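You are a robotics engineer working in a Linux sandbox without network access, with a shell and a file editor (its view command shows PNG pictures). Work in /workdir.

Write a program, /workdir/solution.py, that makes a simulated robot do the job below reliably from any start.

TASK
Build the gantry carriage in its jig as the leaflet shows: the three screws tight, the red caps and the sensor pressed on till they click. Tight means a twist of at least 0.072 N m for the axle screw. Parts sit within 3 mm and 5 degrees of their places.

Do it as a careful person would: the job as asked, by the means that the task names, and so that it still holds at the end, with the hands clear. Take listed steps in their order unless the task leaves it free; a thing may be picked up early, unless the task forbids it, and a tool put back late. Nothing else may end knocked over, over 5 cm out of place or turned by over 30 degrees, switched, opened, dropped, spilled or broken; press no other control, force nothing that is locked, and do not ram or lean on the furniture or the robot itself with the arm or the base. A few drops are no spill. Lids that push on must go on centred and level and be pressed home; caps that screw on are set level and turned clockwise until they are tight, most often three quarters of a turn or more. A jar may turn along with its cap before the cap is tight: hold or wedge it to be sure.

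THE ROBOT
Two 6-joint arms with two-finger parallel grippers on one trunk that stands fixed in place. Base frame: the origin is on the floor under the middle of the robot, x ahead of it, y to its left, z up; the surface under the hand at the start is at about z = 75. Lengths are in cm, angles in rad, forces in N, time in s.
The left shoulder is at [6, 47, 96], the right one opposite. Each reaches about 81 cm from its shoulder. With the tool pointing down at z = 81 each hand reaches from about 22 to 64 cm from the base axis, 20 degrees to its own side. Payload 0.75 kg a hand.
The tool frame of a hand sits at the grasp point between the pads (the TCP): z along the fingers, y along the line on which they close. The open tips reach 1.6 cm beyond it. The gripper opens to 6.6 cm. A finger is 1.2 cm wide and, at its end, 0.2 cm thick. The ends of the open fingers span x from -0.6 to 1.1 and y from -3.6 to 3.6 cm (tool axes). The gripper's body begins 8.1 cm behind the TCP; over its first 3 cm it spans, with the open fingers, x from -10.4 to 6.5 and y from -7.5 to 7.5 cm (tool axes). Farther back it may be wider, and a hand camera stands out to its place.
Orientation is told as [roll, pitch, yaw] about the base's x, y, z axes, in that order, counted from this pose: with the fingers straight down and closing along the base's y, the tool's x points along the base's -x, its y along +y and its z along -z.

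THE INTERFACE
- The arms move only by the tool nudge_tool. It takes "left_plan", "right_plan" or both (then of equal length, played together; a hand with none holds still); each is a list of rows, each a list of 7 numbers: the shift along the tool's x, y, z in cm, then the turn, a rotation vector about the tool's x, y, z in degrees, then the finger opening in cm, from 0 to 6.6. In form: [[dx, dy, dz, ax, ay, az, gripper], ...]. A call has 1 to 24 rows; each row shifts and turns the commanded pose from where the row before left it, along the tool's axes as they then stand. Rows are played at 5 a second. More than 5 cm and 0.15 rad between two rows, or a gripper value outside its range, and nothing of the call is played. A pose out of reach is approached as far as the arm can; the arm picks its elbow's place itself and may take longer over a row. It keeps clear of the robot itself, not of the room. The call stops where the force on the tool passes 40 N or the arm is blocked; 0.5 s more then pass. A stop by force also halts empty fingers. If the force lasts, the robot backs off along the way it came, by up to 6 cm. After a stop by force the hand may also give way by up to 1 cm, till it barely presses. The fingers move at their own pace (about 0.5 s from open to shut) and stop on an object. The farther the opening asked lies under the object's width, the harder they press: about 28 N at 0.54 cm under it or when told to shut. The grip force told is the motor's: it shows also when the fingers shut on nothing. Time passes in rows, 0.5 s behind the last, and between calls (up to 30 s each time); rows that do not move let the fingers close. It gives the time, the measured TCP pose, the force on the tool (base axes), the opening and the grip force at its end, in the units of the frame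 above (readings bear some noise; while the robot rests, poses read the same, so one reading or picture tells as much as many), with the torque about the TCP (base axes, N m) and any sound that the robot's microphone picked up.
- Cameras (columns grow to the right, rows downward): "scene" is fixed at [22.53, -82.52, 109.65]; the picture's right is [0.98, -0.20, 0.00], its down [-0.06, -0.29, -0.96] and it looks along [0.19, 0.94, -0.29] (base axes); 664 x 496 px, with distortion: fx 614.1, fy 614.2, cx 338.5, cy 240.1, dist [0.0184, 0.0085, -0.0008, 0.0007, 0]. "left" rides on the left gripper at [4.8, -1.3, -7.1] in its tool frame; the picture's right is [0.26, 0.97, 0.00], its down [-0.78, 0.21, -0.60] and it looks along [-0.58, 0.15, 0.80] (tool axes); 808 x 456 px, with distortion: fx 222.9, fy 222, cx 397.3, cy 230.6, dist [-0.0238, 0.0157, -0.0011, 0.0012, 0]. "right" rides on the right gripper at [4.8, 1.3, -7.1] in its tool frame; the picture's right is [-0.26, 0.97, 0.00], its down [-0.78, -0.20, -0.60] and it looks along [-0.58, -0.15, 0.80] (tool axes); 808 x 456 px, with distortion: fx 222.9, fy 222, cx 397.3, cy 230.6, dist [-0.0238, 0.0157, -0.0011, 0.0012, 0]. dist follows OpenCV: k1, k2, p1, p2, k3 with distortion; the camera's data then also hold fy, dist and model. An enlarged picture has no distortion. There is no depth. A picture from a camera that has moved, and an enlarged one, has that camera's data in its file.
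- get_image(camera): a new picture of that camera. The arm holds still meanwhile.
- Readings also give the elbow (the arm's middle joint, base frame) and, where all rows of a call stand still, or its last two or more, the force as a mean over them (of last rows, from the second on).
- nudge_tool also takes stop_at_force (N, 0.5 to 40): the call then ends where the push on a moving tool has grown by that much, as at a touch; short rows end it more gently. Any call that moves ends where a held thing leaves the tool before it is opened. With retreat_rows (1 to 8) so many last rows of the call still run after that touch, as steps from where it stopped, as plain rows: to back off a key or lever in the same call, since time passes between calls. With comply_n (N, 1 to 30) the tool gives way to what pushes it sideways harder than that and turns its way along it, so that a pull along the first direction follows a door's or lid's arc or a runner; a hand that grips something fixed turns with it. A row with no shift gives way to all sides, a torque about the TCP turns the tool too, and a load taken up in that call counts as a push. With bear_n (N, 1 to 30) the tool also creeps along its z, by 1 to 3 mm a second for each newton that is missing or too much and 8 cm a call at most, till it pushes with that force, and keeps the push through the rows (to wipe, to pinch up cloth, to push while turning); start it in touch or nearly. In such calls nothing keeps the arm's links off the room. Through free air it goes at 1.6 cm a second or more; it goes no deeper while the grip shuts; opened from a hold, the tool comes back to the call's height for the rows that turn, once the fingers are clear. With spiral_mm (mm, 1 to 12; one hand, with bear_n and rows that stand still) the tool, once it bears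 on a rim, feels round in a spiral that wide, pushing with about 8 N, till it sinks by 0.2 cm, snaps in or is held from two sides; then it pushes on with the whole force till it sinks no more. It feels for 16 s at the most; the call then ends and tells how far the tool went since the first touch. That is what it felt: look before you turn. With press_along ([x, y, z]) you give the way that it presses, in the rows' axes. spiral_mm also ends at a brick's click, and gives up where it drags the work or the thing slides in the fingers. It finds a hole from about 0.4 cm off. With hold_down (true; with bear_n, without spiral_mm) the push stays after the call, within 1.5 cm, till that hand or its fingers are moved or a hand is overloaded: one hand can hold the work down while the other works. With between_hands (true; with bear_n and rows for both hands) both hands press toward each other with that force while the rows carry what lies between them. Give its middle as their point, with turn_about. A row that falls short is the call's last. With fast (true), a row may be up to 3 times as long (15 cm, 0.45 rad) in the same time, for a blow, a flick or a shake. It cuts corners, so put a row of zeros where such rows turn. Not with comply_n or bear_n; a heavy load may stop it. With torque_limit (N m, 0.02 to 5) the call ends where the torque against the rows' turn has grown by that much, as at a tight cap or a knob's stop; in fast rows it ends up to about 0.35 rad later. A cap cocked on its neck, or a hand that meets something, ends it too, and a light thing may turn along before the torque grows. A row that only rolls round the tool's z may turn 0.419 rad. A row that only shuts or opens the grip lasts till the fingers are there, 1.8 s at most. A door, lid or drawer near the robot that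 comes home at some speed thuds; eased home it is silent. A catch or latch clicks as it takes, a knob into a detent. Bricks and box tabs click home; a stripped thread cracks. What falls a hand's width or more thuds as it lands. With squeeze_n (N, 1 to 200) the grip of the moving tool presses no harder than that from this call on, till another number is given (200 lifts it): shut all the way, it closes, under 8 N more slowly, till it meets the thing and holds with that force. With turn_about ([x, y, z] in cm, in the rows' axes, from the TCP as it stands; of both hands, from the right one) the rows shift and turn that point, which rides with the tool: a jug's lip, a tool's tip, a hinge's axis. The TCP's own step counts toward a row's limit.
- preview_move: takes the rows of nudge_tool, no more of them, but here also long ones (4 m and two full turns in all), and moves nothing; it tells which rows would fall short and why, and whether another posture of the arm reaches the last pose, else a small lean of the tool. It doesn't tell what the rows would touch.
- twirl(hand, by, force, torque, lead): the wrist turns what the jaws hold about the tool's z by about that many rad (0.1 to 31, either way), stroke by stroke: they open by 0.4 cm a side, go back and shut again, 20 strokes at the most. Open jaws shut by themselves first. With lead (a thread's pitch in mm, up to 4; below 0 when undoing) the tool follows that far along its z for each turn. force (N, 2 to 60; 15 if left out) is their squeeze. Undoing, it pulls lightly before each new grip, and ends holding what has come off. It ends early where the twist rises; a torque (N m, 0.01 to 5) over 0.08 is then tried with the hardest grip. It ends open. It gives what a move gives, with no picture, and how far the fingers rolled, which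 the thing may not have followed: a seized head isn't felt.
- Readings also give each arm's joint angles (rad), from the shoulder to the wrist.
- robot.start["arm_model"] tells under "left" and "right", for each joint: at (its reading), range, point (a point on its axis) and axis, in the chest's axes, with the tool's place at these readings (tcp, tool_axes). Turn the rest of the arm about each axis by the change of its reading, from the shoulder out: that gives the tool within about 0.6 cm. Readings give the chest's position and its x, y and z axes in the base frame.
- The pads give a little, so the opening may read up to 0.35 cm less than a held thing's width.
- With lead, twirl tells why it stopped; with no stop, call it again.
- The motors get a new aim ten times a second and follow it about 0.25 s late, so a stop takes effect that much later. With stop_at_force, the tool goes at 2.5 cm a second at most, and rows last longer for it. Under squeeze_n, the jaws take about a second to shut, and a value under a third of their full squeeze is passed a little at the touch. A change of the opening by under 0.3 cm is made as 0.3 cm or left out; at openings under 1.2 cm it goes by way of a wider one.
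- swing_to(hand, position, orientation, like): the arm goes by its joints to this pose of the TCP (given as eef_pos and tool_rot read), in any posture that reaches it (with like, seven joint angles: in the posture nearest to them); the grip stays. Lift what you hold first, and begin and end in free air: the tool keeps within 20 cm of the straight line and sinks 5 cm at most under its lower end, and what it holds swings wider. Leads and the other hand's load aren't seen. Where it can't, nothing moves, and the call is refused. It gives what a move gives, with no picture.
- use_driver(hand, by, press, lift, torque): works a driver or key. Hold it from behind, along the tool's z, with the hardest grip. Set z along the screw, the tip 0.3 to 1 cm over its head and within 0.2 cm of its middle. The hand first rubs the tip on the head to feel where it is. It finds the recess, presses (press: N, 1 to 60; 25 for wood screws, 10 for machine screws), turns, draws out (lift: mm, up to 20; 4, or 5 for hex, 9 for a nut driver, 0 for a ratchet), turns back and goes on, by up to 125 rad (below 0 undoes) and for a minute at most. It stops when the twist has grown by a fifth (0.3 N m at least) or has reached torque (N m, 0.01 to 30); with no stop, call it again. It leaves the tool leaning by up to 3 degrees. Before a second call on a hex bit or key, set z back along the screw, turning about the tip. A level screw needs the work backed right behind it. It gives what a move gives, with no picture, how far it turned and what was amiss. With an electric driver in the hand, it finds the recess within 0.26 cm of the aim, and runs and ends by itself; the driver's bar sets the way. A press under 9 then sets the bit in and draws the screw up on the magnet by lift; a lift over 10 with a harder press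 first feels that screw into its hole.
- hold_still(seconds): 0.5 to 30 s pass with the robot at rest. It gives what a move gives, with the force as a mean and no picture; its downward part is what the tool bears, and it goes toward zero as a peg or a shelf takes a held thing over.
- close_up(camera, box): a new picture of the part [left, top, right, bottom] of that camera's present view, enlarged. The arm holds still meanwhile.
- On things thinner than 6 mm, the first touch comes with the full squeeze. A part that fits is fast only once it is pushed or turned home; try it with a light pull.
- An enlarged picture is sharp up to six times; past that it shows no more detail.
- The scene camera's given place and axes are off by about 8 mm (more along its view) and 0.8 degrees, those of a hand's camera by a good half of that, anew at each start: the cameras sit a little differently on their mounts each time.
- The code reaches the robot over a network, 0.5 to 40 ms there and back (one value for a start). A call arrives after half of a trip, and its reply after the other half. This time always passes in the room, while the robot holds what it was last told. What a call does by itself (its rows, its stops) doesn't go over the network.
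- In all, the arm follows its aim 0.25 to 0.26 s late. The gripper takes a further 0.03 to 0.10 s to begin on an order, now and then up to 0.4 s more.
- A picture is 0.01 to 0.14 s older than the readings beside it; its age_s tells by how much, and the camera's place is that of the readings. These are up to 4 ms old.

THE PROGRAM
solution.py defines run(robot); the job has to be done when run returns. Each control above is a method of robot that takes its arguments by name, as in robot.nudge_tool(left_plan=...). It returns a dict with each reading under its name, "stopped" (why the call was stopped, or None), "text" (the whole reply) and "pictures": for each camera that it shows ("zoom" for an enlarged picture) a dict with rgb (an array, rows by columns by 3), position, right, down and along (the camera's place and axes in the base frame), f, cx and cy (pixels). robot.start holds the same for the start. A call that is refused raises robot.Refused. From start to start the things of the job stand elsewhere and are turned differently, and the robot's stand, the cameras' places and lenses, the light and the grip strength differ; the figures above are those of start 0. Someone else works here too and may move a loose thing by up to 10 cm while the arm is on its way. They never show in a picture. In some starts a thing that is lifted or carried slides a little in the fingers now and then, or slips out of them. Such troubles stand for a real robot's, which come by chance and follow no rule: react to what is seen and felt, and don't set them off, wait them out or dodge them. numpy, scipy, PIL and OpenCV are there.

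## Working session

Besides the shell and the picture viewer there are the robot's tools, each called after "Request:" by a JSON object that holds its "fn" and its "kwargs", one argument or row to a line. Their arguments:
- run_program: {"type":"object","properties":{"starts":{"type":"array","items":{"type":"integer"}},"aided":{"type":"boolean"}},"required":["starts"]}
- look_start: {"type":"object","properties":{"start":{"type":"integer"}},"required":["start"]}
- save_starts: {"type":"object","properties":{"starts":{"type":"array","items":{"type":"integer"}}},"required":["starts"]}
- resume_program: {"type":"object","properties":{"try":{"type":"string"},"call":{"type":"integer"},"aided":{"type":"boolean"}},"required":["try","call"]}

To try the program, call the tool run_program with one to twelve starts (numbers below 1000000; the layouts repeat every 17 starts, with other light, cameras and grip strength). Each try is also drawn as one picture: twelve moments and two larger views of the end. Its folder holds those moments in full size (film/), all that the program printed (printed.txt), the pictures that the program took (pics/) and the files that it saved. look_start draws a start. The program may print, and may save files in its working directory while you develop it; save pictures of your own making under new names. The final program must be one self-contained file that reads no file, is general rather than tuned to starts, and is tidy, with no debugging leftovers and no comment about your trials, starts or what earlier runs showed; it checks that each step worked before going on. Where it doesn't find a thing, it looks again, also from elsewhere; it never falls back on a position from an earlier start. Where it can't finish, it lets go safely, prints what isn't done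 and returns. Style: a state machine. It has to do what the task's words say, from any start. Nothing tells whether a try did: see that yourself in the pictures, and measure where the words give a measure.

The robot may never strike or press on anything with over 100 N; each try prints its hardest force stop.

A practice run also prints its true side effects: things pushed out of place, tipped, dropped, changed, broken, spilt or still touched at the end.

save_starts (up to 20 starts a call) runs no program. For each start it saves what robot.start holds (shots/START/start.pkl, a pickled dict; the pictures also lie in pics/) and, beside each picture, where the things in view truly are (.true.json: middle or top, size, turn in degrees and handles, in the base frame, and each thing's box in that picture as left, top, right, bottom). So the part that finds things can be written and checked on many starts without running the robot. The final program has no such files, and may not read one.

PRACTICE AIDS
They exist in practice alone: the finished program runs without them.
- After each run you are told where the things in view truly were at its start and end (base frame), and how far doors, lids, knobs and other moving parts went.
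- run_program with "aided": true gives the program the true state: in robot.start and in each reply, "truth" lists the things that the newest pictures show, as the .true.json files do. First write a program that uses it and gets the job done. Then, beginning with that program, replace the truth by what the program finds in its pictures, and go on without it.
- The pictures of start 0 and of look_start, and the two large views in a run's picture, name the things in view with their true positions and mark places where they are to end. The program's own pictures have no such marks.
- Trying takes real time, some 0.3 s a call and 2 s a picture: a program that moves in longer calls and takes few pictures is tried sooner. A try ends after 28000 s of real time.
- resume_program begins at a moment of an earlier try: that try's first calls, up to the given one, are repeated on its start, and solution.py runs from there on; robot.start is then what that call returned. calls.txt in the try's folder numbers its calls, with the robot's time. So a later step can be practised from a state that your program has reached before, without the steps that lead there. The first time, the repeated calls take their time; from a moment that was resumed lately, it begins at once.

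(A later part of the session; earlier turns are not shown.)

```bash
cd /workdir/dev/src; cat 40_hand.py 50_calibration.py 60_bench.py
```

```text
# ------------------------------------------------------------------------------------------ hands

class Friction:
    """Learns where each joint comes to rest beside its aim: a drift, a sag and a dead band that grows with load."""
    SCATTER = 1e-3 * np.array([2.5, 3, 4.5, 3, 4, 4])

    def __init__(self):
        self.state = 1e-3 * np.array([np.zeros(6), [0, 2.4, 2.5, 5, 6, 0], [4.5, 1, 3.5, 2, 3, 5],
                                      [0, 1.7, 1.7, 0, 0, 0]]).T
        self.variance = np.tile(1e-6 * np.diag([6, 0.4, 3, 0.15]), (6, 1, 1))

    @staticmethod
    def causes(load, direction):
        return np.c_[np.ones(6), load, -direction, -direction * abs(load)]

    def offset(self, load, direction):
        return (self.state * self.causes(load, direction)).sum(1)

    def learn(self, load, direction, miss, travel):
        self.variance[:, 0, 0] += 2e-7 + 1e-5 * min(travel, 1)
        for j, causes in enumerate(self.causes(load, direction)):
            if direction[j]:
                gain = self.variance[j] @ causes / (causes @ self.variance[j] @ causes + self.SCATTER[j] ** 2)
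                self.state[j] += gain * np.clip(miss[j], -0.008, 0.008)
                self.variance[j] -= np.outer(gain, causes @ self.variance[j])


class Hand:
    """One arm with its gripper and camera. Its poses are true ones: the readings, corrected by a calibration."""
    OPEN = 6.6
    COMPLIANCE = 1 / np.array([80, 205, 270, 60, 70, 30])  # rad per N m
    # Joint offsets, sag of the joints per N m of load, and the twist of the camera on its mount.
    CALIBRATION_SPREAD = np.r_[np.full(6, deg(2.0)), [1e-5, 2e-3, 2e-3, 4e-3, 4e-3, 1e-5], spread(0.5, 0.4)]

    def __init__(self, robot, name):
        self.robot, self.name = robot, name
        self.side = 1 if name == 'left' else -1
        self.arm = Linkage(self.side)
        self.calibration = np.zeros(18)
        self.friction = Friction()
        self.lens = robot.start['pictures'][name]
        self.nominal_mount = from_twist(np.r_[Rotation.from_matrix(
            [[0.2557 * self.side, -0.7755, -0.5772], [0.9667, 0.2051 * self.side, 0.1527 * self.side],
             [0.0, -0.5971, 0.8022]]).as_rotvec(), 4.8, -1.28 * self.side, -7.15])
        self.grip, self.aim, self.heard_click, self.payload = self.OPEN, None, False, 0.0
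        self.read(robot.start)

    def read(self, reply):
        pose = shift(reply[self.name + '_eef_pos'])
        pose[:3, :3] = Rotation.from_euler('xyz', reply[self.name + '_tool_rot']).as_matrix()
        self.joints = self.arm.solve(pose @ pointing(0))
        self.opening = reply[self.name + '_width']
        self.force = np.array(reply.get(self.name + '_mean force', reply[self.name + '_contact_force']))
        self.heard_click |= any(sound in reply['text'] for sound in ('snap', 'click'))
        self.reply = reply

    def correction(self, joints, calibration=None):
        calibration = self.calibration if calibration is None else calibration
        return calibration[:6] + calibration[6:12] * self.arm.load(joints)

    def true_pose(self, joints):
        return self.arm.pose(joints + self.correction(joints))

    def mount(self, calibration=None):
        return self.nominal_mount @ from_twist((self.calibration if calibration is None else calibration)[12:])

    @property
    def posture(self):
        return self.joints + self.correction(self.joints)

    @property
    def pose(self):
        return self.arm.pose(self.posture)

    def anchor(self, rise=0.0):
        """Gives the arm an absolute aim at its present place, so that later rows start from a known pose."""
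        aim = self.arm.raised(self.resting_aim(), rise)
        pose = self.arm.pose(aim)
        angles = Rotation.from_matrix((pose @ pointing(0))[:3, :3]).as_euler('xyz')
        self.read(self.robot.swing_to(hand=self.name, position=origin(pose).tolist(), orientation=angles.tolist(),
                                      like=np.insert(aim, 2, 0).tolist()))
        self.aim = aim

    def play(self, aims, stride=4.0):
        """Sends the arm through these joint aims."""
        passed = [self.aim]
        for aim in aims:
            steps = self.arm.steps(np.linspace(passed[-1], aim, 21))
            count = 1 + int(20 * max(norm(steps[:, :3], axis=1).max() / 0.14, norm(steps[:, 3:], axis=1).max() / stride))
            passed += list(np.linspace(passed[-1], aim, count + 1)[1:])
        rows = [[*step[3:].tolist(), *np.degrees(step[:3]).tolist(), float(self.grip)]
                for step in self.arm.steps(np.array(passed))]
        for first in range(0, len(rows), 24):
            self.read(self.robot.nudge_tool(**{self.name + '_plan': rows[first:first + 24]}))
            if self.reply['stopped'] or 'out of reach' in self.reply['text']:
                reason, self.aim = self.reply['stopped'] or 'it fell short', self.joints
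                self.anchor(0.5)
                raise Trouble(f'the {self.name} arm was stopped: {reason}')
        self.aim = passed[-1]

    def torques(self, joints, force):
        """What the joints need for a force at the fingertips."""
        return force @ self.arm.jacobian(joints, apply(self.arm.pose(joints), TIP))[3:] / 100

    def lead(self, joints, direction, force=0.0):
        """How far the joints must be aimed beyond their place to get there in this direction and exert a force."""
        return (self.COMPLIANCE * self.torques(joints, force + self.payload * UP)
                - self.friction.offset(self.arm.load(joints), direction))

    def follow(self, postures, push=None, stride=3.5):
        """Goes through true postures, leading each joint by its friction. In touch, give the downward push."""
        aims, first, last, direction = [], self.joints, self.joints, np.zeros(6)
        for posture in postures:
            joints = posture - self.correction(posture - self.correction(posture))
            moves = abs(joints - last) > 2e-4
            direction = np.where(moves, np.sign(joints - last), direction)
            lead = self.lead(joints, direction, -(push or 0) * UP)
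            if not aims and abs(joints - last).max() > 0.03:
                aims.append(last + lead)
            aims.append(joints + lead)
            last = np.where(moves, joints, last)
        self.play(aims, stride)
        if push is None:
            self.friction.learn(self.arm.load(joints), direction, self.joints - joints, norm(joints - first))

    def miss(self, goal, point):
        """The turn and the shift, in base axes, that take a point of the tool to where the goal pose has it."""
        pose = self.pose
        return np.r_[to_twist(goal @ invert(pose))[:3], apply(goal, point) - apply(pose, point)]

    def posture_near(self, goal, point):
        """A posture close to a nearby goal that leaves the sticky big joints alone where the wrist can do."""
        posture, tolerance = self.posture, spread(1.0, (0.04, 0.04, 0.1))
        slopes = self.arm.jacobian(posture, apply(self.pose, point)) / tolerance[:, None]
        wanted = self.miss(goal, point) / tolerance
        options = []
        for big in itertools.product((False, True), repeat=3):
            used = np.array(big + (True,) * 3)
            change = np.zeros(6)
            change[used] = np.linalg.lstsq(slopes[:, used], wanted, rcond=None)[0]
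            options.append((((slopes @ change - wanted) ** 2).sum() + np.dot(big, (0.3, 0.6, 0.4)), posture + change))
        return min(options, key=lambda option: option[0])[1]

    def step_towards(self, goal, point=TIP, push=None):
        self.follow([self.posture_near(goal, point)], push)
        print('      step', 10 * self.miss(goal, point)[3:], np.degrees(self.miss(goal, point)[:3]), push, self.force)  # DEV

    def wobble_towards(self, goal, point, radius, rows=12):
        """Goes to a nearby goal with the wrist circling, which lets a part find its way. Tells how far short it stays."""
        postures = np.linspace(self.posture, self.posture_near(goal, point), rows + 1)[1:]
        phases = np.arange(rows - 1) * 2 * np.pi / 5
        postures[:-1, 3:5] += np.c_[np.cos(phases) / np.sin(self.joints[4]), np.sin(phases)] * radius / self.arm.HAND
        self.follow(postures, push=0)
        print('      wobble', 10 * self.miss(goal, point)[3:], np.degrees(self.miss(goal, point)[:3]), self.force)  # DEV
        return -self.miss(goal, point)[5]

    def settle(self, goal, point=TIP, across=0.04, height=0.1, tries=6, push=None):
        """Brings a point of the tool to where the goal pose has it, within these tolerances if it can."""
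        beyond = np.zeros(3)
        for _ in range(tries):
            miss = self.miss(goal, point)
            astray = abs(miss) >= spread(1.2, (across, across, height))
            if not astray.any():
                return
            self.step_towards(shift(beyond) @ goal, point, push)
            if push is not None:  # friction is not learnt in touch, so aim further while the tool keeps falling short
                left = self.miss(goal, point)[3:]
                beyond = np.clip(beyond + 0.7 * left, -0.3, 0.3) * (astray[3:] & (left * miss[3:] > 0))

    def rise(self, height):
        self.follow([self.arm.raised(self.posture, part) for part in np.linspace(0, height, 5)[1:]], push=0)

    def sink(self, goal, point, beyond):
        """Lowers the tool gently towards a goal until it is held up or so far beyond. Tells how far short it stays."""
        height, last = -self.miss(goal, point)[5], np.inf
        while -beyond < height < last - 0.06:
            self.step_towards(lifted(goal, height - 0.25), point, push=5)
            height, last = -self.miss(goal, point)[5], height
        return height

    def resting_aim(self):
        """The middle of each joint's dead band, where it does not creep."""
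        return self.joints + self.lead(self.joints, np.zeros(6))

    def rest(self):
        self.play([self.resting_aim()])

    def bear(self, force, rows=1):
        """Pushes with the fingertips from where they are, building the force up over so many rows."""
        torque = self.torques(self.joints, force)
        direction = np.where(abs(torque) > 0.013 * norm(force) + 0.08, np.sign(torque), 0)
        self.play(np.linspace(self.aim, self.joints + self.lead(self.joints, direction, force), rows + 1)[1:])

    def push_home(self, pushes):
        """Pushes down harder and harder until a click is heard."""
        with suppress(Trouble):
            for push in pushes:
                if not self.heard_click:
                    self.bear(-push * UP, rows=3)
                    print('    push', push, self.force, self.heard_click)  # DEV
        self.anchor()

    def set_fingers(self, opening):
        self.grip = opening
        self.play([self.aim])

    def look(self):
        return Picture(self, self.robot.get_image(camera=self.name)['pictures'][self.name])

    def zoom(self, points):
        """An enlarged picture that holds these points."""
        wide = Picture(self, self.lens)
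        pixels = np.clip(wide.pixels(np.reshape(points, (-1, 3))), 0, wide.size)
        half = wide.size * np.clip((np.ptp(pixels, axis=0) / wide.size).max() / 2, 1 / 12, 1 / 2)
        middle = np.clip((pixels.min(0) + pixels.max(0)) / 2, half, wide.size - half)
        box = np.r_[middle - half, middle + half].round().astype(int).tolist()
        return Picture(self, self.robot.close_up(camera=self.name, box=box)['pictures']['zoom'])


# ------------------------------------------------------------------------------------ calibration

def spot_jig(picture, level):
    """The jig's match in a picture that shows the whole of its purple plate, or None."""
    red, green, blue = np.moveaxis(picture.rgb + 4, 2, 0)
    purple = cv2.morphologyEx(((blue > 1.35 * green) & (red > 1.1 * green)).astype(np.uint8), cv2.MORPH_CLOSE, np.ones((5, 5)))
    for outline in sorted(cv2.findContours(purple, cv2.RETR_EXTERNAL, cv2.CHAIN_APPROX_NONE)[0], key=len)[::-1][:6]:
        centre, size, angle = cv2.minAreaRect(picture.on_level(outline[:, 0], level + BASE_TOP)[:, :2].astype(np.float32))
        if abs(np.sort(size) - (11, 13)).max() < 2:
            guesses = shift([*centre, level]) @ turn(2, deg(angle + np.arange(4) * 90))
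            match = picture.best_match(JIG, guesses, spread(4, 1.5), screens=picture.screens(), reach=10)
            if match.score > 0.7:
                return match
    return None


class Calibration:
    """Finds the joint offsets, the sag and the camera mounts that make all sightings of the jig agree."""
    READING_NOISE = spread(0.1, 0.05)

    def __init__(self, hands):
        self.hands, self.sightings = hands, []
        self.jig = self.first_jig = None

    def add(self, picture, match, of_jig=True):
        """Notes a match of the jig, or else of the hand's own fingers."""
        covariance = match.covariance + np.diag((self.READING_NOISE * (1 if of_jig else 0.3)) ** 2)
        self.sightings.append((picture.hand, picture.joints, picture.hand.arm.load(picture.joints), of_jig,
                               invert(match.pose) @ picture.camera, invert(np.linalg.cholesky(covariance))))
        if of_jig and self.jig is None:
            self.jig = self.first_jig = shift([*origin(match.pose)[:2], BENCH_TOP]) @ turn(2, heading(match.pose[:3, 0]))

    def count(self, hand, of_jig):
        return sum(sighting[0] is hand and sighting[3] == of_jig for sighting in self.sightings)

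    def solve(self):
        groups = [[np.array(column) for column in zip(*(s[1:] for s in self.sightings if s[0] is hand))]
                  for hand in self.hands]
        scale = np.r_[Hand.CALIBRATION_SPREAD, Hand.CALIBRATION_SPREAD, spread((0.05, 0.05, 10), (10, 10, 0.15))]

        def misfits(unknowns):
            *calibrations, move = np.split(unknowns * scale, [18, 36])
            result = [unknowns]
            for hand, calibration, group in zip(self.hands, calibrations, groups):
                if group:
                    joints, loads, of_jig, cameras, weights = group
                    tools = hand.arm.pose(joints + calibration[:6] + calibration[6:12] * loads)
                    things = np.where(of_jig[:, None, None], self.first_jig @ from_twist(move), tools)
                    errors = to_twist(cameras @ invert(tools @ hand.mount(calibration)) @ things)
                    result.append((weights @ errors[..., None]).ravel())
            return np.concatenate(result)

        start = np.r_[self.hands[0].calibration, self.hands[1].calibration, np.zeros(6)] / scale
        fit = least_squares(misfits, start, loss='soft_l1', f_scale=2.5)
        self.hands[0].calibration, self.hands[1].calibration, move = np.split(fit.x * scale, [18, 36])
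        self.jig = self.first_jig @ shift(move[3:]) @ turn(2, move[2])
        return fit.fun[len(scale):]


# ------------------------------------------------------------------------------------------ bench

class Carving:
    """Finds what else stands on the bench. A cell is free if the mat shows through it, or two unlike backgrounds do."""
    CORNER, COUNT = np.array([18.0, -62.0]), (66, 124, 23)
    MAT, PALE, WOOD, OTHER = 1, 2, 4, 8

    def __init__(self, level):
        self.cells = np.moveaxis(np.indices(self.COUNT), 0, -1) + np.r_[self.CORNER + 0.5, level + 0.3]
        self.shown = np.zeros(self.COUNT, np.uint8)
        self.views = np.zeros(self.COUNT, int)

    def add(self, picture, known):
        """Notes what shows through each cell, leaving out the mask of the known things."""
        red, blue = np.moveaxis(picture.tint, 2, 0)
        telling = ~known & ~picture.silhouette(picture.screens(), 20)
        bright = telling & (picture.rgb[..., 1] > 95)
        state = (self.OTHER * telling).astype(np.uint8)
        for code, mask, size in ((self.PALE, bright & (np.hypot(red, blue) < 0.15), 5),
                                 (self.WOOD, bright & (abs(red - 0.25) < 0.17) & (abs(blue + 0.45) < 0.2), 5),
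                                 (self.MAT, picture.strangeness < 1, 3)):
            state[cv2.erode(mask.astype(np.uint8), np.ones((size, size))) > 0] = code
        undecided = self.shown & self.MAT == 0
        pixels = picture.pixels(self.cells[undecided])
        ahead = apply(invert(picture.camera), self.cells[undecided])[:, 2] > 3
        columns, rows = np.clip(pixels.round(), 0, picture.size - 1).astype(int).T
        seen = state[rows, columns] * (picture.contains(pixels) & ahead)
        self.shown[undecided] |= seen
        self.views[undecided] += seen > 0

    def heights(self, things):
        """How high it may be on each square of the bench, apart from the places of these known things."""
        explained = np.zeros(self.COUNT[:2], bool)
        for shape, pose in things:
            planes = ConvexHull(apply(pose, shape.points)[:, :2]).equations
            explained |= (self.cells[:, :, 0, :2] @ planes[:, :2].T + planes[:, 2]).max(2) < 1.3
        bare = self.shown[:, :, 0] & self.MAT > 0
        standing = (bare.cumsum(0) > 8) & ~bare & ~explained & (self.views[:, :, 0] >= 2)  # behind some of the mat
        unlike = self.shown & (self.PALE | self.WOOD) == self.PALE | self.WOOD
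        solid = (self.shown & self.MAT == 0) & ~unlike & (self.views >= 2)
        heights = np.full(bare.shape, 2.0)
        for layer in range(2, self.COUNT[2]):
            heights[solid[:, :, layer] & (layer - heights < np.where(heights > 5, 7, 2))] = layer + 1
        standing = ndimage.binary_opening(standing, np.ones((2, 2)))
        rows = np.indices(bare.shape)[0]
        behind_front = rows - np.maximum.accumulate(rows * ~standing, 0)
        wooden = ndimage.binary_dilation(standing & (self.shown[:, :, 0] & self.WOOD > 0), iterations=2)
        heights = np.where(wooden, heights, np.minimum(heights, 1.5 + 1.5 * behind_front))  # the leaflet leans back
        return ndimage.grey_closing(standing * heights, (1, 5))


class Bench:
    """What is known of the bench: the jig and its fittings, the parts and the room that other things take up."""

    def __init__(self, jig):
        self.jig, self.level = jig, origin(jig)[2]
        self.fittings = {shape: jig @ place for shape, place in JIG_FITTINGS}
        self.parts = []
        self.carving = Carving(self.level)
        self.jig_slide = np.eye(4)  # how the last scan saw the jig displaced

    def loose(self, kind=None):
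        """The loose parts, the surest first."""
        return sorted((part for part in self.parts if not part.fitted and kind in (None, part.kind)),
                      key=lambda part: -part.credit)

    def things(self, without=None, jig_slide=np.eye(4)):
        return [(JIG, jig_slide @ self.jig), *self.fittings.items()] + [
            (part.kind.shape, jig_slide @ part.pose if part.fitted else part.pose)
            for part in self.parts if part is not without]

    def screens(self, picture, without=None):
        """The things that may hide the edges of another."""
        return picture.screens() + [(shape, pose, 0.03) for shape, pose in self.things() if shape is not without]

    @staticmethod
    def in_plain_view(eye, point):
        return norm(eye - point) < 46 and angle_between(eye - point, UP) < deg(52)

    def follow(self, picture):
        """Puts the known things where this picture shows them, and forgets those that are gone."""
        eye = origin(picture.camera)
        self.jig_slide = shift(picture.slide_onto(JIG, self.jig, 1.0)[0])
        for shape, place in JIG_FITTINGS:
            if shape in self.fittings:
                slide, inside, _ = picture.slide_onto(shape, self.jig @ place, 1.2)
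                self.fittings[shape] = shift(slide) @ self.jig @ place
                if inside > 0.6:
                    del self.fittings[shape]
        covered = picture.own_fingers | picture.silhouette([(JIG, self.jig_slide @ self.jig), *self.fittings.items()])
        for part in self.loose():
            rim = picture.pixels(part.middle + circle(0.7 * part.kind.radius + 0.3, 0, corners=12))
            if (self.in_plain_view(eye, part.middle) and picture.contains(rim).all()
                    and not picture.sample(covered, rim[None]).any()):
                slide, inside, around = picture.slide_onto(part.kind.shape, part.pose, 1.2)
                if inside > 0.96:
                    self.parts.remove(part)
                elif around > 0.45:
                    part.pose = shift(slide) @ part.pose

    def scan(self, hand, by_borders=False):
        """Takes a picture with an empty hand, follows the known things and identifies the new ones."""
        picture = hand.look()
        self.follow(picture)
        known = picture.silhouette(self.things(jig_slide=self.jig_slide), 2)
        for outline, colour in picture.blobs(self.level + 0.5, known, by_borders):
            centre, size, angle = cv2.minAreaRect(outline[:, :2].astype(np.float32))
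            place = np.r_[centre, self.level]
            taken = any(norm((part.middle - place)[:2]) < part.kind.radius + 0.2 for part in self.loose())
            kinds = [kind for kind in KINDS if colour in (kind.colour, 'grey') and min(size) > kind.radius - 1
                     and 0.5 * kind.radius < max(size) < 2.6 * kind.radius + 2]
            if kinds and not taken and self.in_plain_view(origin(picture.camera), place):
                self.identify(hand, kinds, place, deg(angle))
        self.carving.add(picture, picture.silhouette(self.things(jig_slide=self.jig_slide), 4))

    def identify(self, hand, kinds, place, yaw):
        """Tries these kinds of part on an enlarged picture of a place. One that fits must lie free on the mat."""
        picture = hand.zoom(place + lathe([(max(kind.radius for kind in kinds) + 1, z) for z in (0, 2)]))
        unknown = ~picture.silhouette(self.things(jig_slide=self.jig_slide) + picture.screens())
        base = picture.silhouette([(JIG_BASE, self.jig_slide @ self.jig)])
        for kind in kinds:
            guesses = kind.guesses(place, yaw)
            if picture.colour_name(unknown & picture.silhouette([(kind.shape, guess) for guess in guesses])) != kind.colour:
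                continue
            match = self.locate(picture, kind, guesses, 1.0)
            around = picture.slide_onto(kind.shape, match.pose, 0, ground=kind is SCREW and base)[2]
            found = Part(kind, kind.settled(match.pose, self.level), credit=match.score * around)
            colour = picture.colour_name(picture.silhouette([(kind.shape, match.pose)]) & (picture.own_fingers == 0))
            print('    identify %s %.2f %.2f' % (kind.name, match.score, around), found.middle, colour)  # DEV
            if match.score > kind.least_score and around > (0.6 if kind is SCREW else 0.4) and colour == kind.colour:
                self.parts = [part for part in self.parts if part.fitted or norm(part.middle - found.middle) > 0.9]
                self.parts.append(found)
                return

    def locate(self, picture, kind, guesses, doubt):
        """The best match of a part that lies on the bench, within so many cm of one of the guesses."""
        if kind is SCREW:
            return self.locate_screw(picture, guesses)
        if kind is SENSOR:
            slides = [picture.slide_onto(kind.shape, guess, doubt, glossy=True) for guess in guesses]
            best = np.argmax([around - 2 * inside for _, inside, around in slides])
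            pivot = shift(apply(guesses[best], kind.middle))
            guesses = shift(slides[best][0]) @ pivot @ turn(2, deg([0, -7, 7])) @ invert(pivot) @ guesses[best]
            doubt = 0.15
        pivot = shift(apply(guesses[0], kind.middle))
        pixels = picture.focal[0] / norm(origin(pivot) - origin(picture.camera))
        sigma = spread((0.1, 0.1, 0.1 if kind.folds == ROUND else 15), (doubt, doubt, 0.15))
        screens = picture.screens() + [(shape, pose, 0.1) for shape, pose in self.fittings.items()]
        return picture.best_match(kind.shape, guesses, sigma, screens=screens, pivot=pivot,
                                  reach=int(np.clip(0.1 * kind.radius * pixels, 4, 20)), slide=int(doubt * pixels))

    def locate_screw(self, picture, guesses):
        """Finds a screw by its shading. From close by, its edges then tell how far away it is."""
        (_, jig), *things = self.things(jig_slide=self.jig_slide)
        match = picture.match_screw(guesses, picture.screens() + [thing for thing in things if thing[0] is not SCREW_SHAPE], jig)
        sight = apply(match.pose, SCREW.middle) - origin(picture.camera)
        if norm(sight) < 18:
            exact = picture.best_match(SCREW_SHAPE, shift(np.outer((0, -0.03, 0.03), sight)) @ match.pose,
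                                       spread((0.1, 0.1, 5), (0.4, 0.4, 0.25)), screens=picture.screens(0.08),
                                       pivot=shift(apply(match.pose, SCREW.middle)), reach=8)
            print('    edges %.2f' % exact.score, 10 * (origin(exact.pose) - origin(match.pose)))  # DEV
            if exact.score > 0.6 and abs(origin(exact.pose - match.pose)[2]) < 0.45:
                return Match(exact.pose, max(match.score, exact.score))
        return match
```

```bash
cd /workdir/dev/src; cat 65_room.py 70_plan.py 80_survey.py
```

```text
# ------------------------------------------------------------------------------------------- room

def cloud(points, beside, below):
    """Points with the room that each needs sideways and underneath."""
    return np.c_[points, np.full((len(points), 2), (beside, below))]


def lattice(*spans):
    return np.array(list(itertools.product(*(np.linspace(a, b, 2 + int((b - a) / 2.6)) for a, b in spans))))


def gripper_cloud(hand, opening, tight=False):
    """The surface of a hand's fingers, body and camera in its tool frame, with the usual or the least margins."""
    layers = []
    for depth in (0, 0.3, 0.7, 1.2, 1.8, 2.5, 3.3, 4.2, 5.2, 6.3, 7.5, 8.7):
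        corners = finger_section(depth, opening)
        finger = np.vstack([corners, (corners[:2] + corners[2:]) / 2])
        layers.append(cloud(np.vstack([finger, finger * [1, -1, 1]]), min(0.12 + 0.1 * depth, 0.7),
                            min(0.15 * depth - 0.05, 0.7)))
    camera = apply(hand.nominal_mount, lattice((-1.1, 1.1), (-1.1, 1.1), (-2.2, 0.3)))
    rail, tail = lattice((-2.6, 2.5), (-7.5, 7.5), (-10, -8.1)), lattice((-10.4, -5), (-2.2, 2.2), (-13, -9.6))
    surface = np.vstack(layers + [cloud(np.vstack([camera, rail, tail]), 0.7, 0.8), cloud(np.outer((-14, -17, -20), UP), 4, 4)])
    if tight:
        surface[:, 3:] -= np.clip(0.75 * surface[:, 3:], 0, 0.6)
    return surface


class Relief:
    """The room between the things: for every height, the distance to the nearest thing that stands higher."""
    CORNER, CELL = np.array([-4.0, -62.0]), 0.25
    FAR_SIDE = 34  # beyond this the other arm is parked

    def __init__(self, bench, without=None, to_come=()):
        self.level = bench.level
        x, y = np.meshgrid(np.arange(self.CORNER[0], Carving.CORNER[0]), np.arange(-61.5, 62), indexing='ij')
        robot = np.where((abs(abs(y) - 47) < 12) & (x < 14), 22.0, 10.5)
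        heights = np.kron(np.vstack([robot, bench.carving.heights(bench.things())]), np.ones((4, 4)))
        solids = [apply(pose, solid) for shape, pose in (*bench.things(without), *to_come) for solid in shape.solids]
        known = np.zeros_like(heights)
        for solid in sorted(solids, key=lambda solid: solid[:, 2].max()):
            corners = 16 * ((solid[:, :2] - self.CORNER) / self.CELL - 0.5)
            cv2.fillConvexPoly(known, cv2.convexHull(corners[:, ::-1].round().astype(np.int32)),
                               round(solid[:, 2].max() - self.level, 1), cv2.LINE_8, 4)
        heights = np.maximum(heights, known)
        self.heights = np.unique(heights)
        self.distances = np.full((len(self.heights) + 1,) + heights.shape, -3, np.float32)
        for distances, height in zip(self.distances[1:], self.heights):
            outside, inside = (cv2.distanceTransform(side.astype(np.uint8), cv2.DIST_L2, 5)
                               for side in (heights <= height, heights > height))
            distances[:] = outside - np.clip(inside - 1, 0, 3)

    def distance(self, points):
        i, j = (np.clip((points[..., k] - self.CORNER[k]) / self.CELL, 0, self.distances.shape[k + 1] - 1).astype(int)
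                for k in (0, 1))
        return self.CELL * self.distances[np.searchsorted(self.heights, points[..., 2] - self.level), i, j]

    def room(self, hand, postures, surface, slack=0.0):
        """How much farther the hand and its forearm could go sideways in each posture; below 0 they may touch."""
        _, _, elbow, wrist, _, _, tool = hand.arm.frames(postures)
        forearm = np.stack([(1 - k) * origin(wrist) + k * origin(elbow) for k in (0.2, 0.4, 0.6)], -2)
        points = np.concatenate([apply(tool, surface[:, :3]), forearm], -2)
        beside, below = np.vstack([surface[:, 3:], np.full((3, 2), 5.0)]).T[:, None] + np.reshape(slack, (-1, 1))
        points[..., 2] -= below
        return (np.minimum(self.distance(points), self.FAR_SIDE + hand.side * points[..., 1]) - beside).min(-1)

    def route(self, hand, target, surface):
        """A short and low way to a posture that keeps clear of everything, and the stride to take it with."""
        ends = np.array([hand.posture, target])
        least = min(0, *self.room(hand, ends, surface)) - 0.13

        def corners(postures):
            return apply(hand.arm.pose(postures), np.array([TIP, [-10, 0, -8]]))

        def free(starts, stops, count):
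            path = np.linspace(starts, stops, count + 2)[1:-1].reshape(-1, 6)
            from_ends = norm(corners(path)[:, None] - corners(ends), axis=3).max(2).min(1)
            room = self.room(hand, path, surface, np.clip(0.3 * from_ends - 0.5, 0, slack))
            return (room.reshape(count, -1) >= least).all(0)

        sideways = np.vstack([np.zeros(3), circle(7, 0, corners=8), circle(16, 0, corners=8)])
        offsets = (sideways + np.outer((0, 2.5, 5, 9, 14, 20, 26), UP)[:, None]).reshape(-1, 3)
        for slack, stride in ((1.6, 3.5), (0.5, 1.2)):
            exits = [np.clip(hand.arm.solve(shift(offsets) @ hand.arm.pose(end)), hand.arm.LOWEST, hand.arm.HIGHEST)
                     for end in ends]
            exits = [near[np.isfinite(near).all(1)] for near in exits]
            first, second = (near[free(end, near, 16)] for end, near in zip(ends, exits))
            ways = np.stack(np.broadcast_arrays(ends[0], first[:, None], second, ends[1]), 2).reshape(-1, 4, 6)
            ways = ways[norm(np.diff(corners(ways)[:, :, 0], axis=1), axis=2).sum(1).argsort()]
            for batch in np.split(ways, range(20, len(ways), 200)):
                for count in (1, 4, 12):
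                    batch = batch[free(batch[:, 1], batch[:, 2], count)]
                for way in batch:
                    if free(way[1], way[2], 80):
                        return way[1:], stride
        raise Trouble(f'the {hand.name} hand has no free way')


# --------------------------------------------------------------------------------------- planning

GAP = 0.9  # how much wider than a part the fingers open
HOVER = 3.0
BRUSH = 0.45  # how much room may be lacking where there is no other way
RELAY_COST = 6.0
DRAG_COST = 10.0
AWKWARD = 9.0  # the cost from which on a part is hard to pick


class Purpose(Enum):
    FIT = auto()
    RELAY = auto()
    DRAG = auto()


@dataclass
class Move:
    """One carrying of a part: by which hand and grasp, from which pose to which."""
    hand: Hand
    part: Part
    grasp: Grasp
    source: np.ndarray
    target: np.ndarray
    purpose: Purpose
    cost: float


def grasp_costs(hand, relief, kind, pose, rise=HOVER, precise=False, tight=False):
    """What speaks against holding a part at this pose, for each of its symmetries and grasps."""
    tools = pose @ kind.symmetries[:, None] @ np.array([grasp.pose for grasp in kind.grasps])
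    costs = np.full(tools.shape[:2], np.inf)
    widths = np.array([grasp.width for grasp in kind.grasps])
    for width in np.unique(widths):
        rolls = tools[..., 2, 1] * (1 if width > 0 else 0.3)  # shut fingers need not be level
        chosen = (widths == width) & (abs(rolls) < 0.52) & (tools[..., 2, 2] < -0.57)
        tool = tools[chosen]
        postures = hand.arm.solve(tool)
        cost = np.maximum(hand.arm.strain(postures), hand.arm.strain(hand.arm.solve(lifted(tool, rise))))
        cost += 0.4 * (angle_between(tool[:, :3, 2], -UP) / deg(30)) ** 2 + 30 * rolls[chosen] ** 2
        cost += np.clip(norm((origin(tool) - hand.arm.shoulder)[:, :2], axis=1) / 15 - 3.3, 0, None) ** 2
        sight = apply(tool, TIP) - origin(tool @ hand.nominal_mount)
        cost += (0.8 if precise else 0.2) * (angle_between(sight, -UP) / deg(30)) ** 2
        reached = np.isfinite(cost)
        if reached.any():
            room = relief.room(hand, postures[reached], gripper_cloud(hand, width + GAP, tight))
            cost[reached] += np.where(room < -BRUSH * tight, np.inf, 3 * np.clip(1 - room / 1.1, 0, 1) ** 2 - 25 * room * (room < 0))
        costs[chosen] = np.where(reached, cost, np.inf)
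    return costs + [grasp.cost for grasp in kind.grasps]


def pressing_grasp(hands, relief, kind, seat):
    """The hand, the opening and the tool's pose in the part's frame with which to press a part into its seat."""
    opening = {CAP: 0.0, SENSOR: 1.7}.get(kind, 1.25)
    grasps = [grasp for lean in LEANS
              for grasp in pinches(2 * kind.middle, opening - GAP, 0, [lean], offsets=[-0.35 * np.sign(lean)])]
    costs = np.array([grasp_costs(hand, relief, replace(kind, grasps=grasps), lifted(seat, 0.2)) for hand in hands])
    costs += np.abs(LEANS) / 8
    if not np.isfinite(costs.min()):
        raise Trouble(f'no hand has room to press the {kind.name}')
    h, symmetry, g = np.unravel_index(costs.argmin(), costs.shape)
    return hands[h], opening, kind.symmetries[symmetry] @ grasps[g].pose


def free_places(relief, kind, count=10):
    """Places on the bench, well apart, where there is room to set a part down."""
    places = lattice((28.5, 50), (-36, 36), (relief.level + 0.2,) * 2)[::2]
    merit = np.minimum(relief.distance(places) - kind.radius, 5) - 0.02 * abs(places[:, 1])
    merit[relief.distance(places) < kind.radius + 1.5] = -np.inf
    for _ in range(count):
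        if np.isfinite(merit.max()):
            place = places[merit.argmax()]
            merit[norm(places - place, axis=1) < 7] = -np.inf
            yield place - 0.2 * UP


def picking_costs(hands, relief, part, kind, tight=False):
    """What speaks against picking a part with each hand, symmetry and grasp of a kind. Failed attitudes count too."""
    costs = np.array([grasp_costs(hand, relief, kind, part.pose, tight=tight) for hand in hands])
    tools = part.pose @ kind.symmetries[:, None] @ np.array([grasp.pose for grasp in kind.grasps])
    return costs + sum(2.5 * np.exp(-3 * ((tools - failed)[..., :3, :3] ** 2).sum((2, 3))) for failed in part.failed_grasps)


def plan_move(hands, relief, part, seat, lead_in, relays):
    """The first move of the cheapest way to bring a part to its seat, if allowed by way of other places."""
    kind = part.kind

    def costs_at(pose, rise=HOVER, precise=False):
        return np.array([grasp_costs(hand, relief, kind, pose, rise, precise) for hand in hands])

    poses, costs, rest = [seat], [costs_at(seat, lead_in + 1.5, True)], np.zeros(1)
    if relays:
        for place, tip in itertools.product(free_places(relief, kind), kind.rests):
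            for yaw in np.arange(0, 360, 30) if tip else np.arange(0, 360 / kind.folds, 20):
                poses.append(kind.lying(place, deg(yaw), tip))
                costs.append(costs_at(poses[-1]))
        rest = np.r_[0, np.full(len(poses) - 1, np.inf)]
    least = np.array(costs).min(2)
    for _ in range(2 * relays):
        onward = (least + rest[:, None, None]).min(0)
        rest[1:] = RELAY_COST + (least[1:] + onward).min((1, 2))
    picking = picking_costs(hands, relief, part, kind)
    totals = picking.min(1) + least + rest[:, None, None]
    node, h, g = np.unravel_index(totals.argmin(), totals.shape)
    return Move(hands[h], part, kind.grasps[g], part.pose @ kind.symmetries[picking[h, :, g].argmin()],
                poses[node] @ kind.symmetries[costs[node][h, :, g].argmin()], Purpose.RELAY if node else Purpose.FIT, totals.min())


def rough_grasps(part):
    """Grasps across a part from all sides, with the fingertips just off the mat. Those that meet it squarely are best."""
    if part.kind is PLATE:
        return PLATE.grasps
    points, grasps = apply(part.pose, lathe(HEAD) if part.kind is SCREW else part.kind.shape.points), []
    offsets = 0.32 * np.array(list(itertools.product((-1, 0, 1), (-1, 0, 1), (0,))))
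    for angle in deg(np.arange(0, 360, 15)):
        side = turn(2, heading(part.pose[:3, 1]) - np.pi / 2 + angle)
        low, high = np.percentile(apply(invert(side), points), (0, 100), axis=0)
        width = np.ceil(5 * (high - low)[1] - 0.1) / 5
        tips = fingers(width + GAP, 0.02).points - TIP
        askew = {SCREW: 8 * np.tan(angle) ** 2, SENSOR: 3 * np.sin(2 * angle) ** 2 + np.sin(angle) ** 2}.get(part.kind, 0)
        for pitch, roll in itertools.product(deg(np.arange(-54, 55, 3)), np.linspace(-0.42, 0.42, 5) / width):
            attitude = pointing(0, pitch, roll)
            place = np.r_[(low + high)[:2] / 2 + (0.25 * np.sin(pitch), 0), low[2] + 0.1 - (tips @ attitude[2, :3]).min()]
            poses = invert(part.pose) @ side @ shift(place + offsets) @ attitude @ shift(-TIP)
            grasps += [Grasp(pose, width, askew + 4 * norm(offset), rough=True) for pose, offset in zip(poses, offsets)]
    return grasps


def plan_clearing(hands, relief, part):
    """The cheapest move that takes a part from an awkward place to one where it is easy to pick."""
    kind = replace(part.kind, folds=1, grasps=rough_grasps(part))
    picking = picking_costs(hands, relief, part, kind, tight=True)[:, 0]
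    best = picking.min(0).argsort()[:20]
    kind.grasps, picking = [kind.grasps[g] for g in best], picking[:, best]
    moves = [Move(hands[0], part, kind.grasps[0], part.pose, part.pose, Purpose.RELAY, np.inf)]
    for place, yaw in itertools.product(free_places(relief, part.kind), deg(np.arange(0, 360, 30))):
        target = shift(place * (1, 1, 0)) @ turn(2, yaw) @ shift(part.middle * (-1, -1, 0)) @ part.pose
        totals = picking + [grasp_costs(hand, relief, kind, target, tight=True)[0] for hand in hands]
        if totals.min() < min(move.cost for move in moves):
            h, g = np.unravel_index(totals.argmin(), totals.shape)
            onward = min(grasp_costs(hand, relief, part.kind, target).min() for hand in hands)
            moves.append(Move(hands[h], part, kind.grasps[g], part.pose, target, Purpose.RELAY, totals.min() + onward))
    return min(moves, key=lambda move: move.cost)


def dragging_grasps(hand, part, direction):
    """Ways to set the shut fingertips on the mat behind a part, or on top of a wheel."""
    points = apply(part.pose, part.kind.shape.points)
    if part.kind is WHEEL:
        contact = np.r_[(part.middle + 0.75 * direction)[:2], points[:, 2].max()]
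    else:
        contact = np.r_[(part.middle + (((points - part.middle) @ direction).min() - 0.8) * direction)[:2], points[:, 2].min()]
    swings, leans, spins = deg(np.mgrid[-48:49:4, 0:55:3, 0:360:8]).reshape(3, -1)
    attitudes = pointing(heading(contact - hand.arm.shoulder) + swings, leans) @ turn(2, spins)
    lowest = apply(attitudes, fingers(0, 0.02).points - TIP)[..., 2].min(1)
    tools = shift(contact + np.outer(0.1 - lowest, UP)) @ attitudes @ shift(-TIP)
    edgewise = (attitudes[:, :3, 0] @ direction) ** 2 * (part.kind is not WHEEL)
    return [Grasp(pose, -GAP, 2 * cost, rough=True) for pose, cost in zip(invert(part.pose) @ tools, edgewise)]


def plan_dragging(hands, relief, part):
    """The cheapest way to drag a part that cannot be gripped where it lies towards a place where it can."""
    moves = [Move(hands[0], part, None, part.pose, part.pose, Purpose.DRAG, np.inf)]
    upright, foot = part.kind if len(part.kind.tips) == 1 else CAP, np.r_[part.middle[:2], relief.level]
    for hand, direction in itertools.product(hands, circle(1, 0, corners=16)):
        kind = replace(part.kind, folds=1, grasps=dragging_grasps(hand, part, direction))
        costs = picking_costs([hand], relief, part, kind, tight=True)[0, 0]
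        best = costs.argsort()[:200]
        kind.grasps, costs = [kind.grasps[g] for g in best], costs[best]
        for length in range(1, 7):
            target, place = shift(length * direction) @ part.pose, foot + length * direction
            costs = np.maximum(costs, grasp_costs(hand, relief, kind, target, tight=True)[0])
            if relief.distance(place + 0.2 * UP) < part.kind.radius or not np.isfinite(costs.min()):
                break
            onward = min(grasp_costs(other, relief, upright, shift(place), tight=True).min() for other in hands)
            if direction @ (WORK_MIDDLE - foot) > 0:
                onward = min(onward, 30 - length)
            moves.append(Move(hand, part, kind.grasps[costs.argmin()], part.pose, target, Purpose.DRAG,
                              DRAG_COST + costs.min() + onward + (length - 4.5) ** 2 / 3))
    return min(moves, key=lambda move: move.cost)


def driving_attitude(hand, relief, head):
    """The heading of the upright driver over a screw's head with which the hand is most at ease."""
    attitudes = turn(2, heading(head - hand.arm.shoulder) + deg(np.arange(-60, -9, 5)))
    postures = np.array([hand.arm.solve(moved_to(attitudes, head + height * UP) @ DRIVER.grasps[0].pose) for height in (-1, 3)])
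    costs = hand.arm.strain(postures).max(0)
    reached = np.isfinite(costs)
    if not reached.any():
        raise Trouble('the driver does not reach the screw')
    costs[reached] += 10 * np.clip(1 - relief.room(hand, postures[0, reached], gripper_cloud(hand, DRIVER.grasps[0].width)), 0, None)
    print('    attitude', np.arange(-60, -9, 5)[costs.argmin()], costs.min(), np.degrees(postures[0, costs.argmin()]))  # DEV
    return attitudes[costs.argmin()]


def plan_freeing(hands, relief, part):
    """Carries a part from an awkward place if that can be done, else drags it."""
    move = plan_clearing(hands, relief, part)
    return move if move.cost < 2 * DRAG_COST else min(move, plan_dragging(hands, relief, part), key=lambda move: move.cost)


# ----------------------------------------------------------------------------------------- survey

SURVEY_HEIGHT = BENCH_TOP + 26
WORK_MIDDLE = np.array([42.0, 0.0, BENCH_TOP])
# A view is given by the swing of the lean away from the arm's line, that lean and the hand's spin, in degrees.
JIG_VIEWS = ((0, 20, 0), (30, 25, -70), (-30, 25, 70), (0, 35, 150))
BENCH_VIEWS = (((34, 38), (0, 0, 0)), ((58, 38), (0, 20, 0)), ((40, 26), (0, 10, 60)), ((30, 10), (0, 15, 0)),
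               ((46, 6), (0, 20, 0)), ((58, 8), (0, 30, 0)), ((56, 22), (0, 30, -60)), ((68, 20), (0, 25, 90)),
               ((66, 36), (0, 12, 90)), ((64, -2), (0, 32, 90)), ((40, 24), (0, 0, 90)), ((26, 30), (0, 0, 90)))


def overlooking(hand, point, height, view):
    """A posture at this height of the tool, with the point in the camera's free view."""
    swing, lean, spin = deg(view)
    attitude = pointing(heading(point - hand.arm.shoulder) + hand.side * swing, lean) @ turn(2, hand.side * spin)
    sight, eye = apply(attitude, [-0.12, 0, 1]), origin(attitude @ hand.mount())
    return hand.arm.solve(moved_to(attitude, point - eye - sight * (point[2] - height - eye[2]) / sight[2]))


def parked(hand):
    return hand.arm.solve(shift([29, 45 * hand.side, SURVEY_HEIGHT + 2]) @ pointing(0))


def glide(hand, posture):
    """Goes to a posture above everything on the bench and comes to rest; tells whether it is in reach."""
    if not np.isfinite(hand.arm.strain(posture)):
        return False
    hand.follow([posture])
    hand.rest()
    return True


def sight_fingers(hand, calibration):
    """Finds the hand's own fingers, first in the whole picture and then in an enlarged one."""
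    hand.set_fingers(4.0)
    shape, picture = fingers(hand.opening), hand.look()
    rough = picture.best_match(shape, picture.tool @ shift(np.outer(np.linspace(-1.2, 1.2, 7), UP)), spread(0.7, 0.5),
                               slide=35, reach=6)
    picture = hand.zoom(apply(rough.pose, fingers(4.0, 2.5).points))
    guesses = shift(np.outer((0, -0.04, 0.04), apply(rough.pose, TIP) - origin(picture.camera))) @ rough.pose
    match = picture.best_match(shape, guesses, spread(0.7, 0.4), slide=30, reach=40)
    if match.score > 0.9:
        calibration.add(picture, match, of_jig=False)


def calibrate(hands):
    """Calibrates both hands and returns the jig's pose."""
    calibration = Calibration(hands)
    for hand in hands:
        hand.anchor(max(SURVEY_HEIGHT + 1 - origin(hand.pose)[2], 0))
        glide(hand, parked(hand))
    for hand in hands:
        for place, view in BENCH_VIEWS:
            sight_fingers(hand, calibration)
            if calibration.count(hand, of_jig=False):
                break
            glide(hand, overlooking(hand, np.r_[place[0], place[1] * hand.side, BENCH_TOP], SURVEY_HEIGHT, view))
        hand.grip = 0.0
        for attempt, view in enumerate(2 * JIG_VIEWS):
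            middle = WORK_MIDDLE + [0, 4 * attempt * hand.side, 0] if calibration.jig is None else origin(calibration.jig)
            if glide(hand, overlooking(hand, middle, SURVEY_HEIGHT, view)):
                picture = hand.look() if calibration.jig is None else hand.zoom(middle + lathe([(13, 0), (13, 4)]))
                if match := spot_jig(picture, BENCH_TOP):
                    calibration.add(picture, match)
            if calibration.count(hand, of_jig=True) >= len(JIG_VIEWS):
                break
        glide(hand, parked(hand))
        if calibration.count(hand, of_jig=True) < 2 or not calibration.count(hand, of_jig=False):
            raise Trouble(f'the {hand.name} hand could not be calibrated on the jig')
    calibration.solve()
    return calibration


def survey(hands, bench, offset=(0, 0), near=None, by_borders=False):
    """Scans the whole bench, or only what lies near a point. The hands begin and end parked."""
    for hand in hands:
        hand.grip = 0.0
        for place, view in BENCH_VIEWS:
            point = np.r_[np.add(place, offset) * (1, hand.side), bench.level]
            if (near is None or norm(point - near) < 20) and glide(hand, overlooking(hand, point, SURVEY_HEIGHT, view)):
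                bench.scan(hand, by_borders)
        glide(hand, parked(hand))
```

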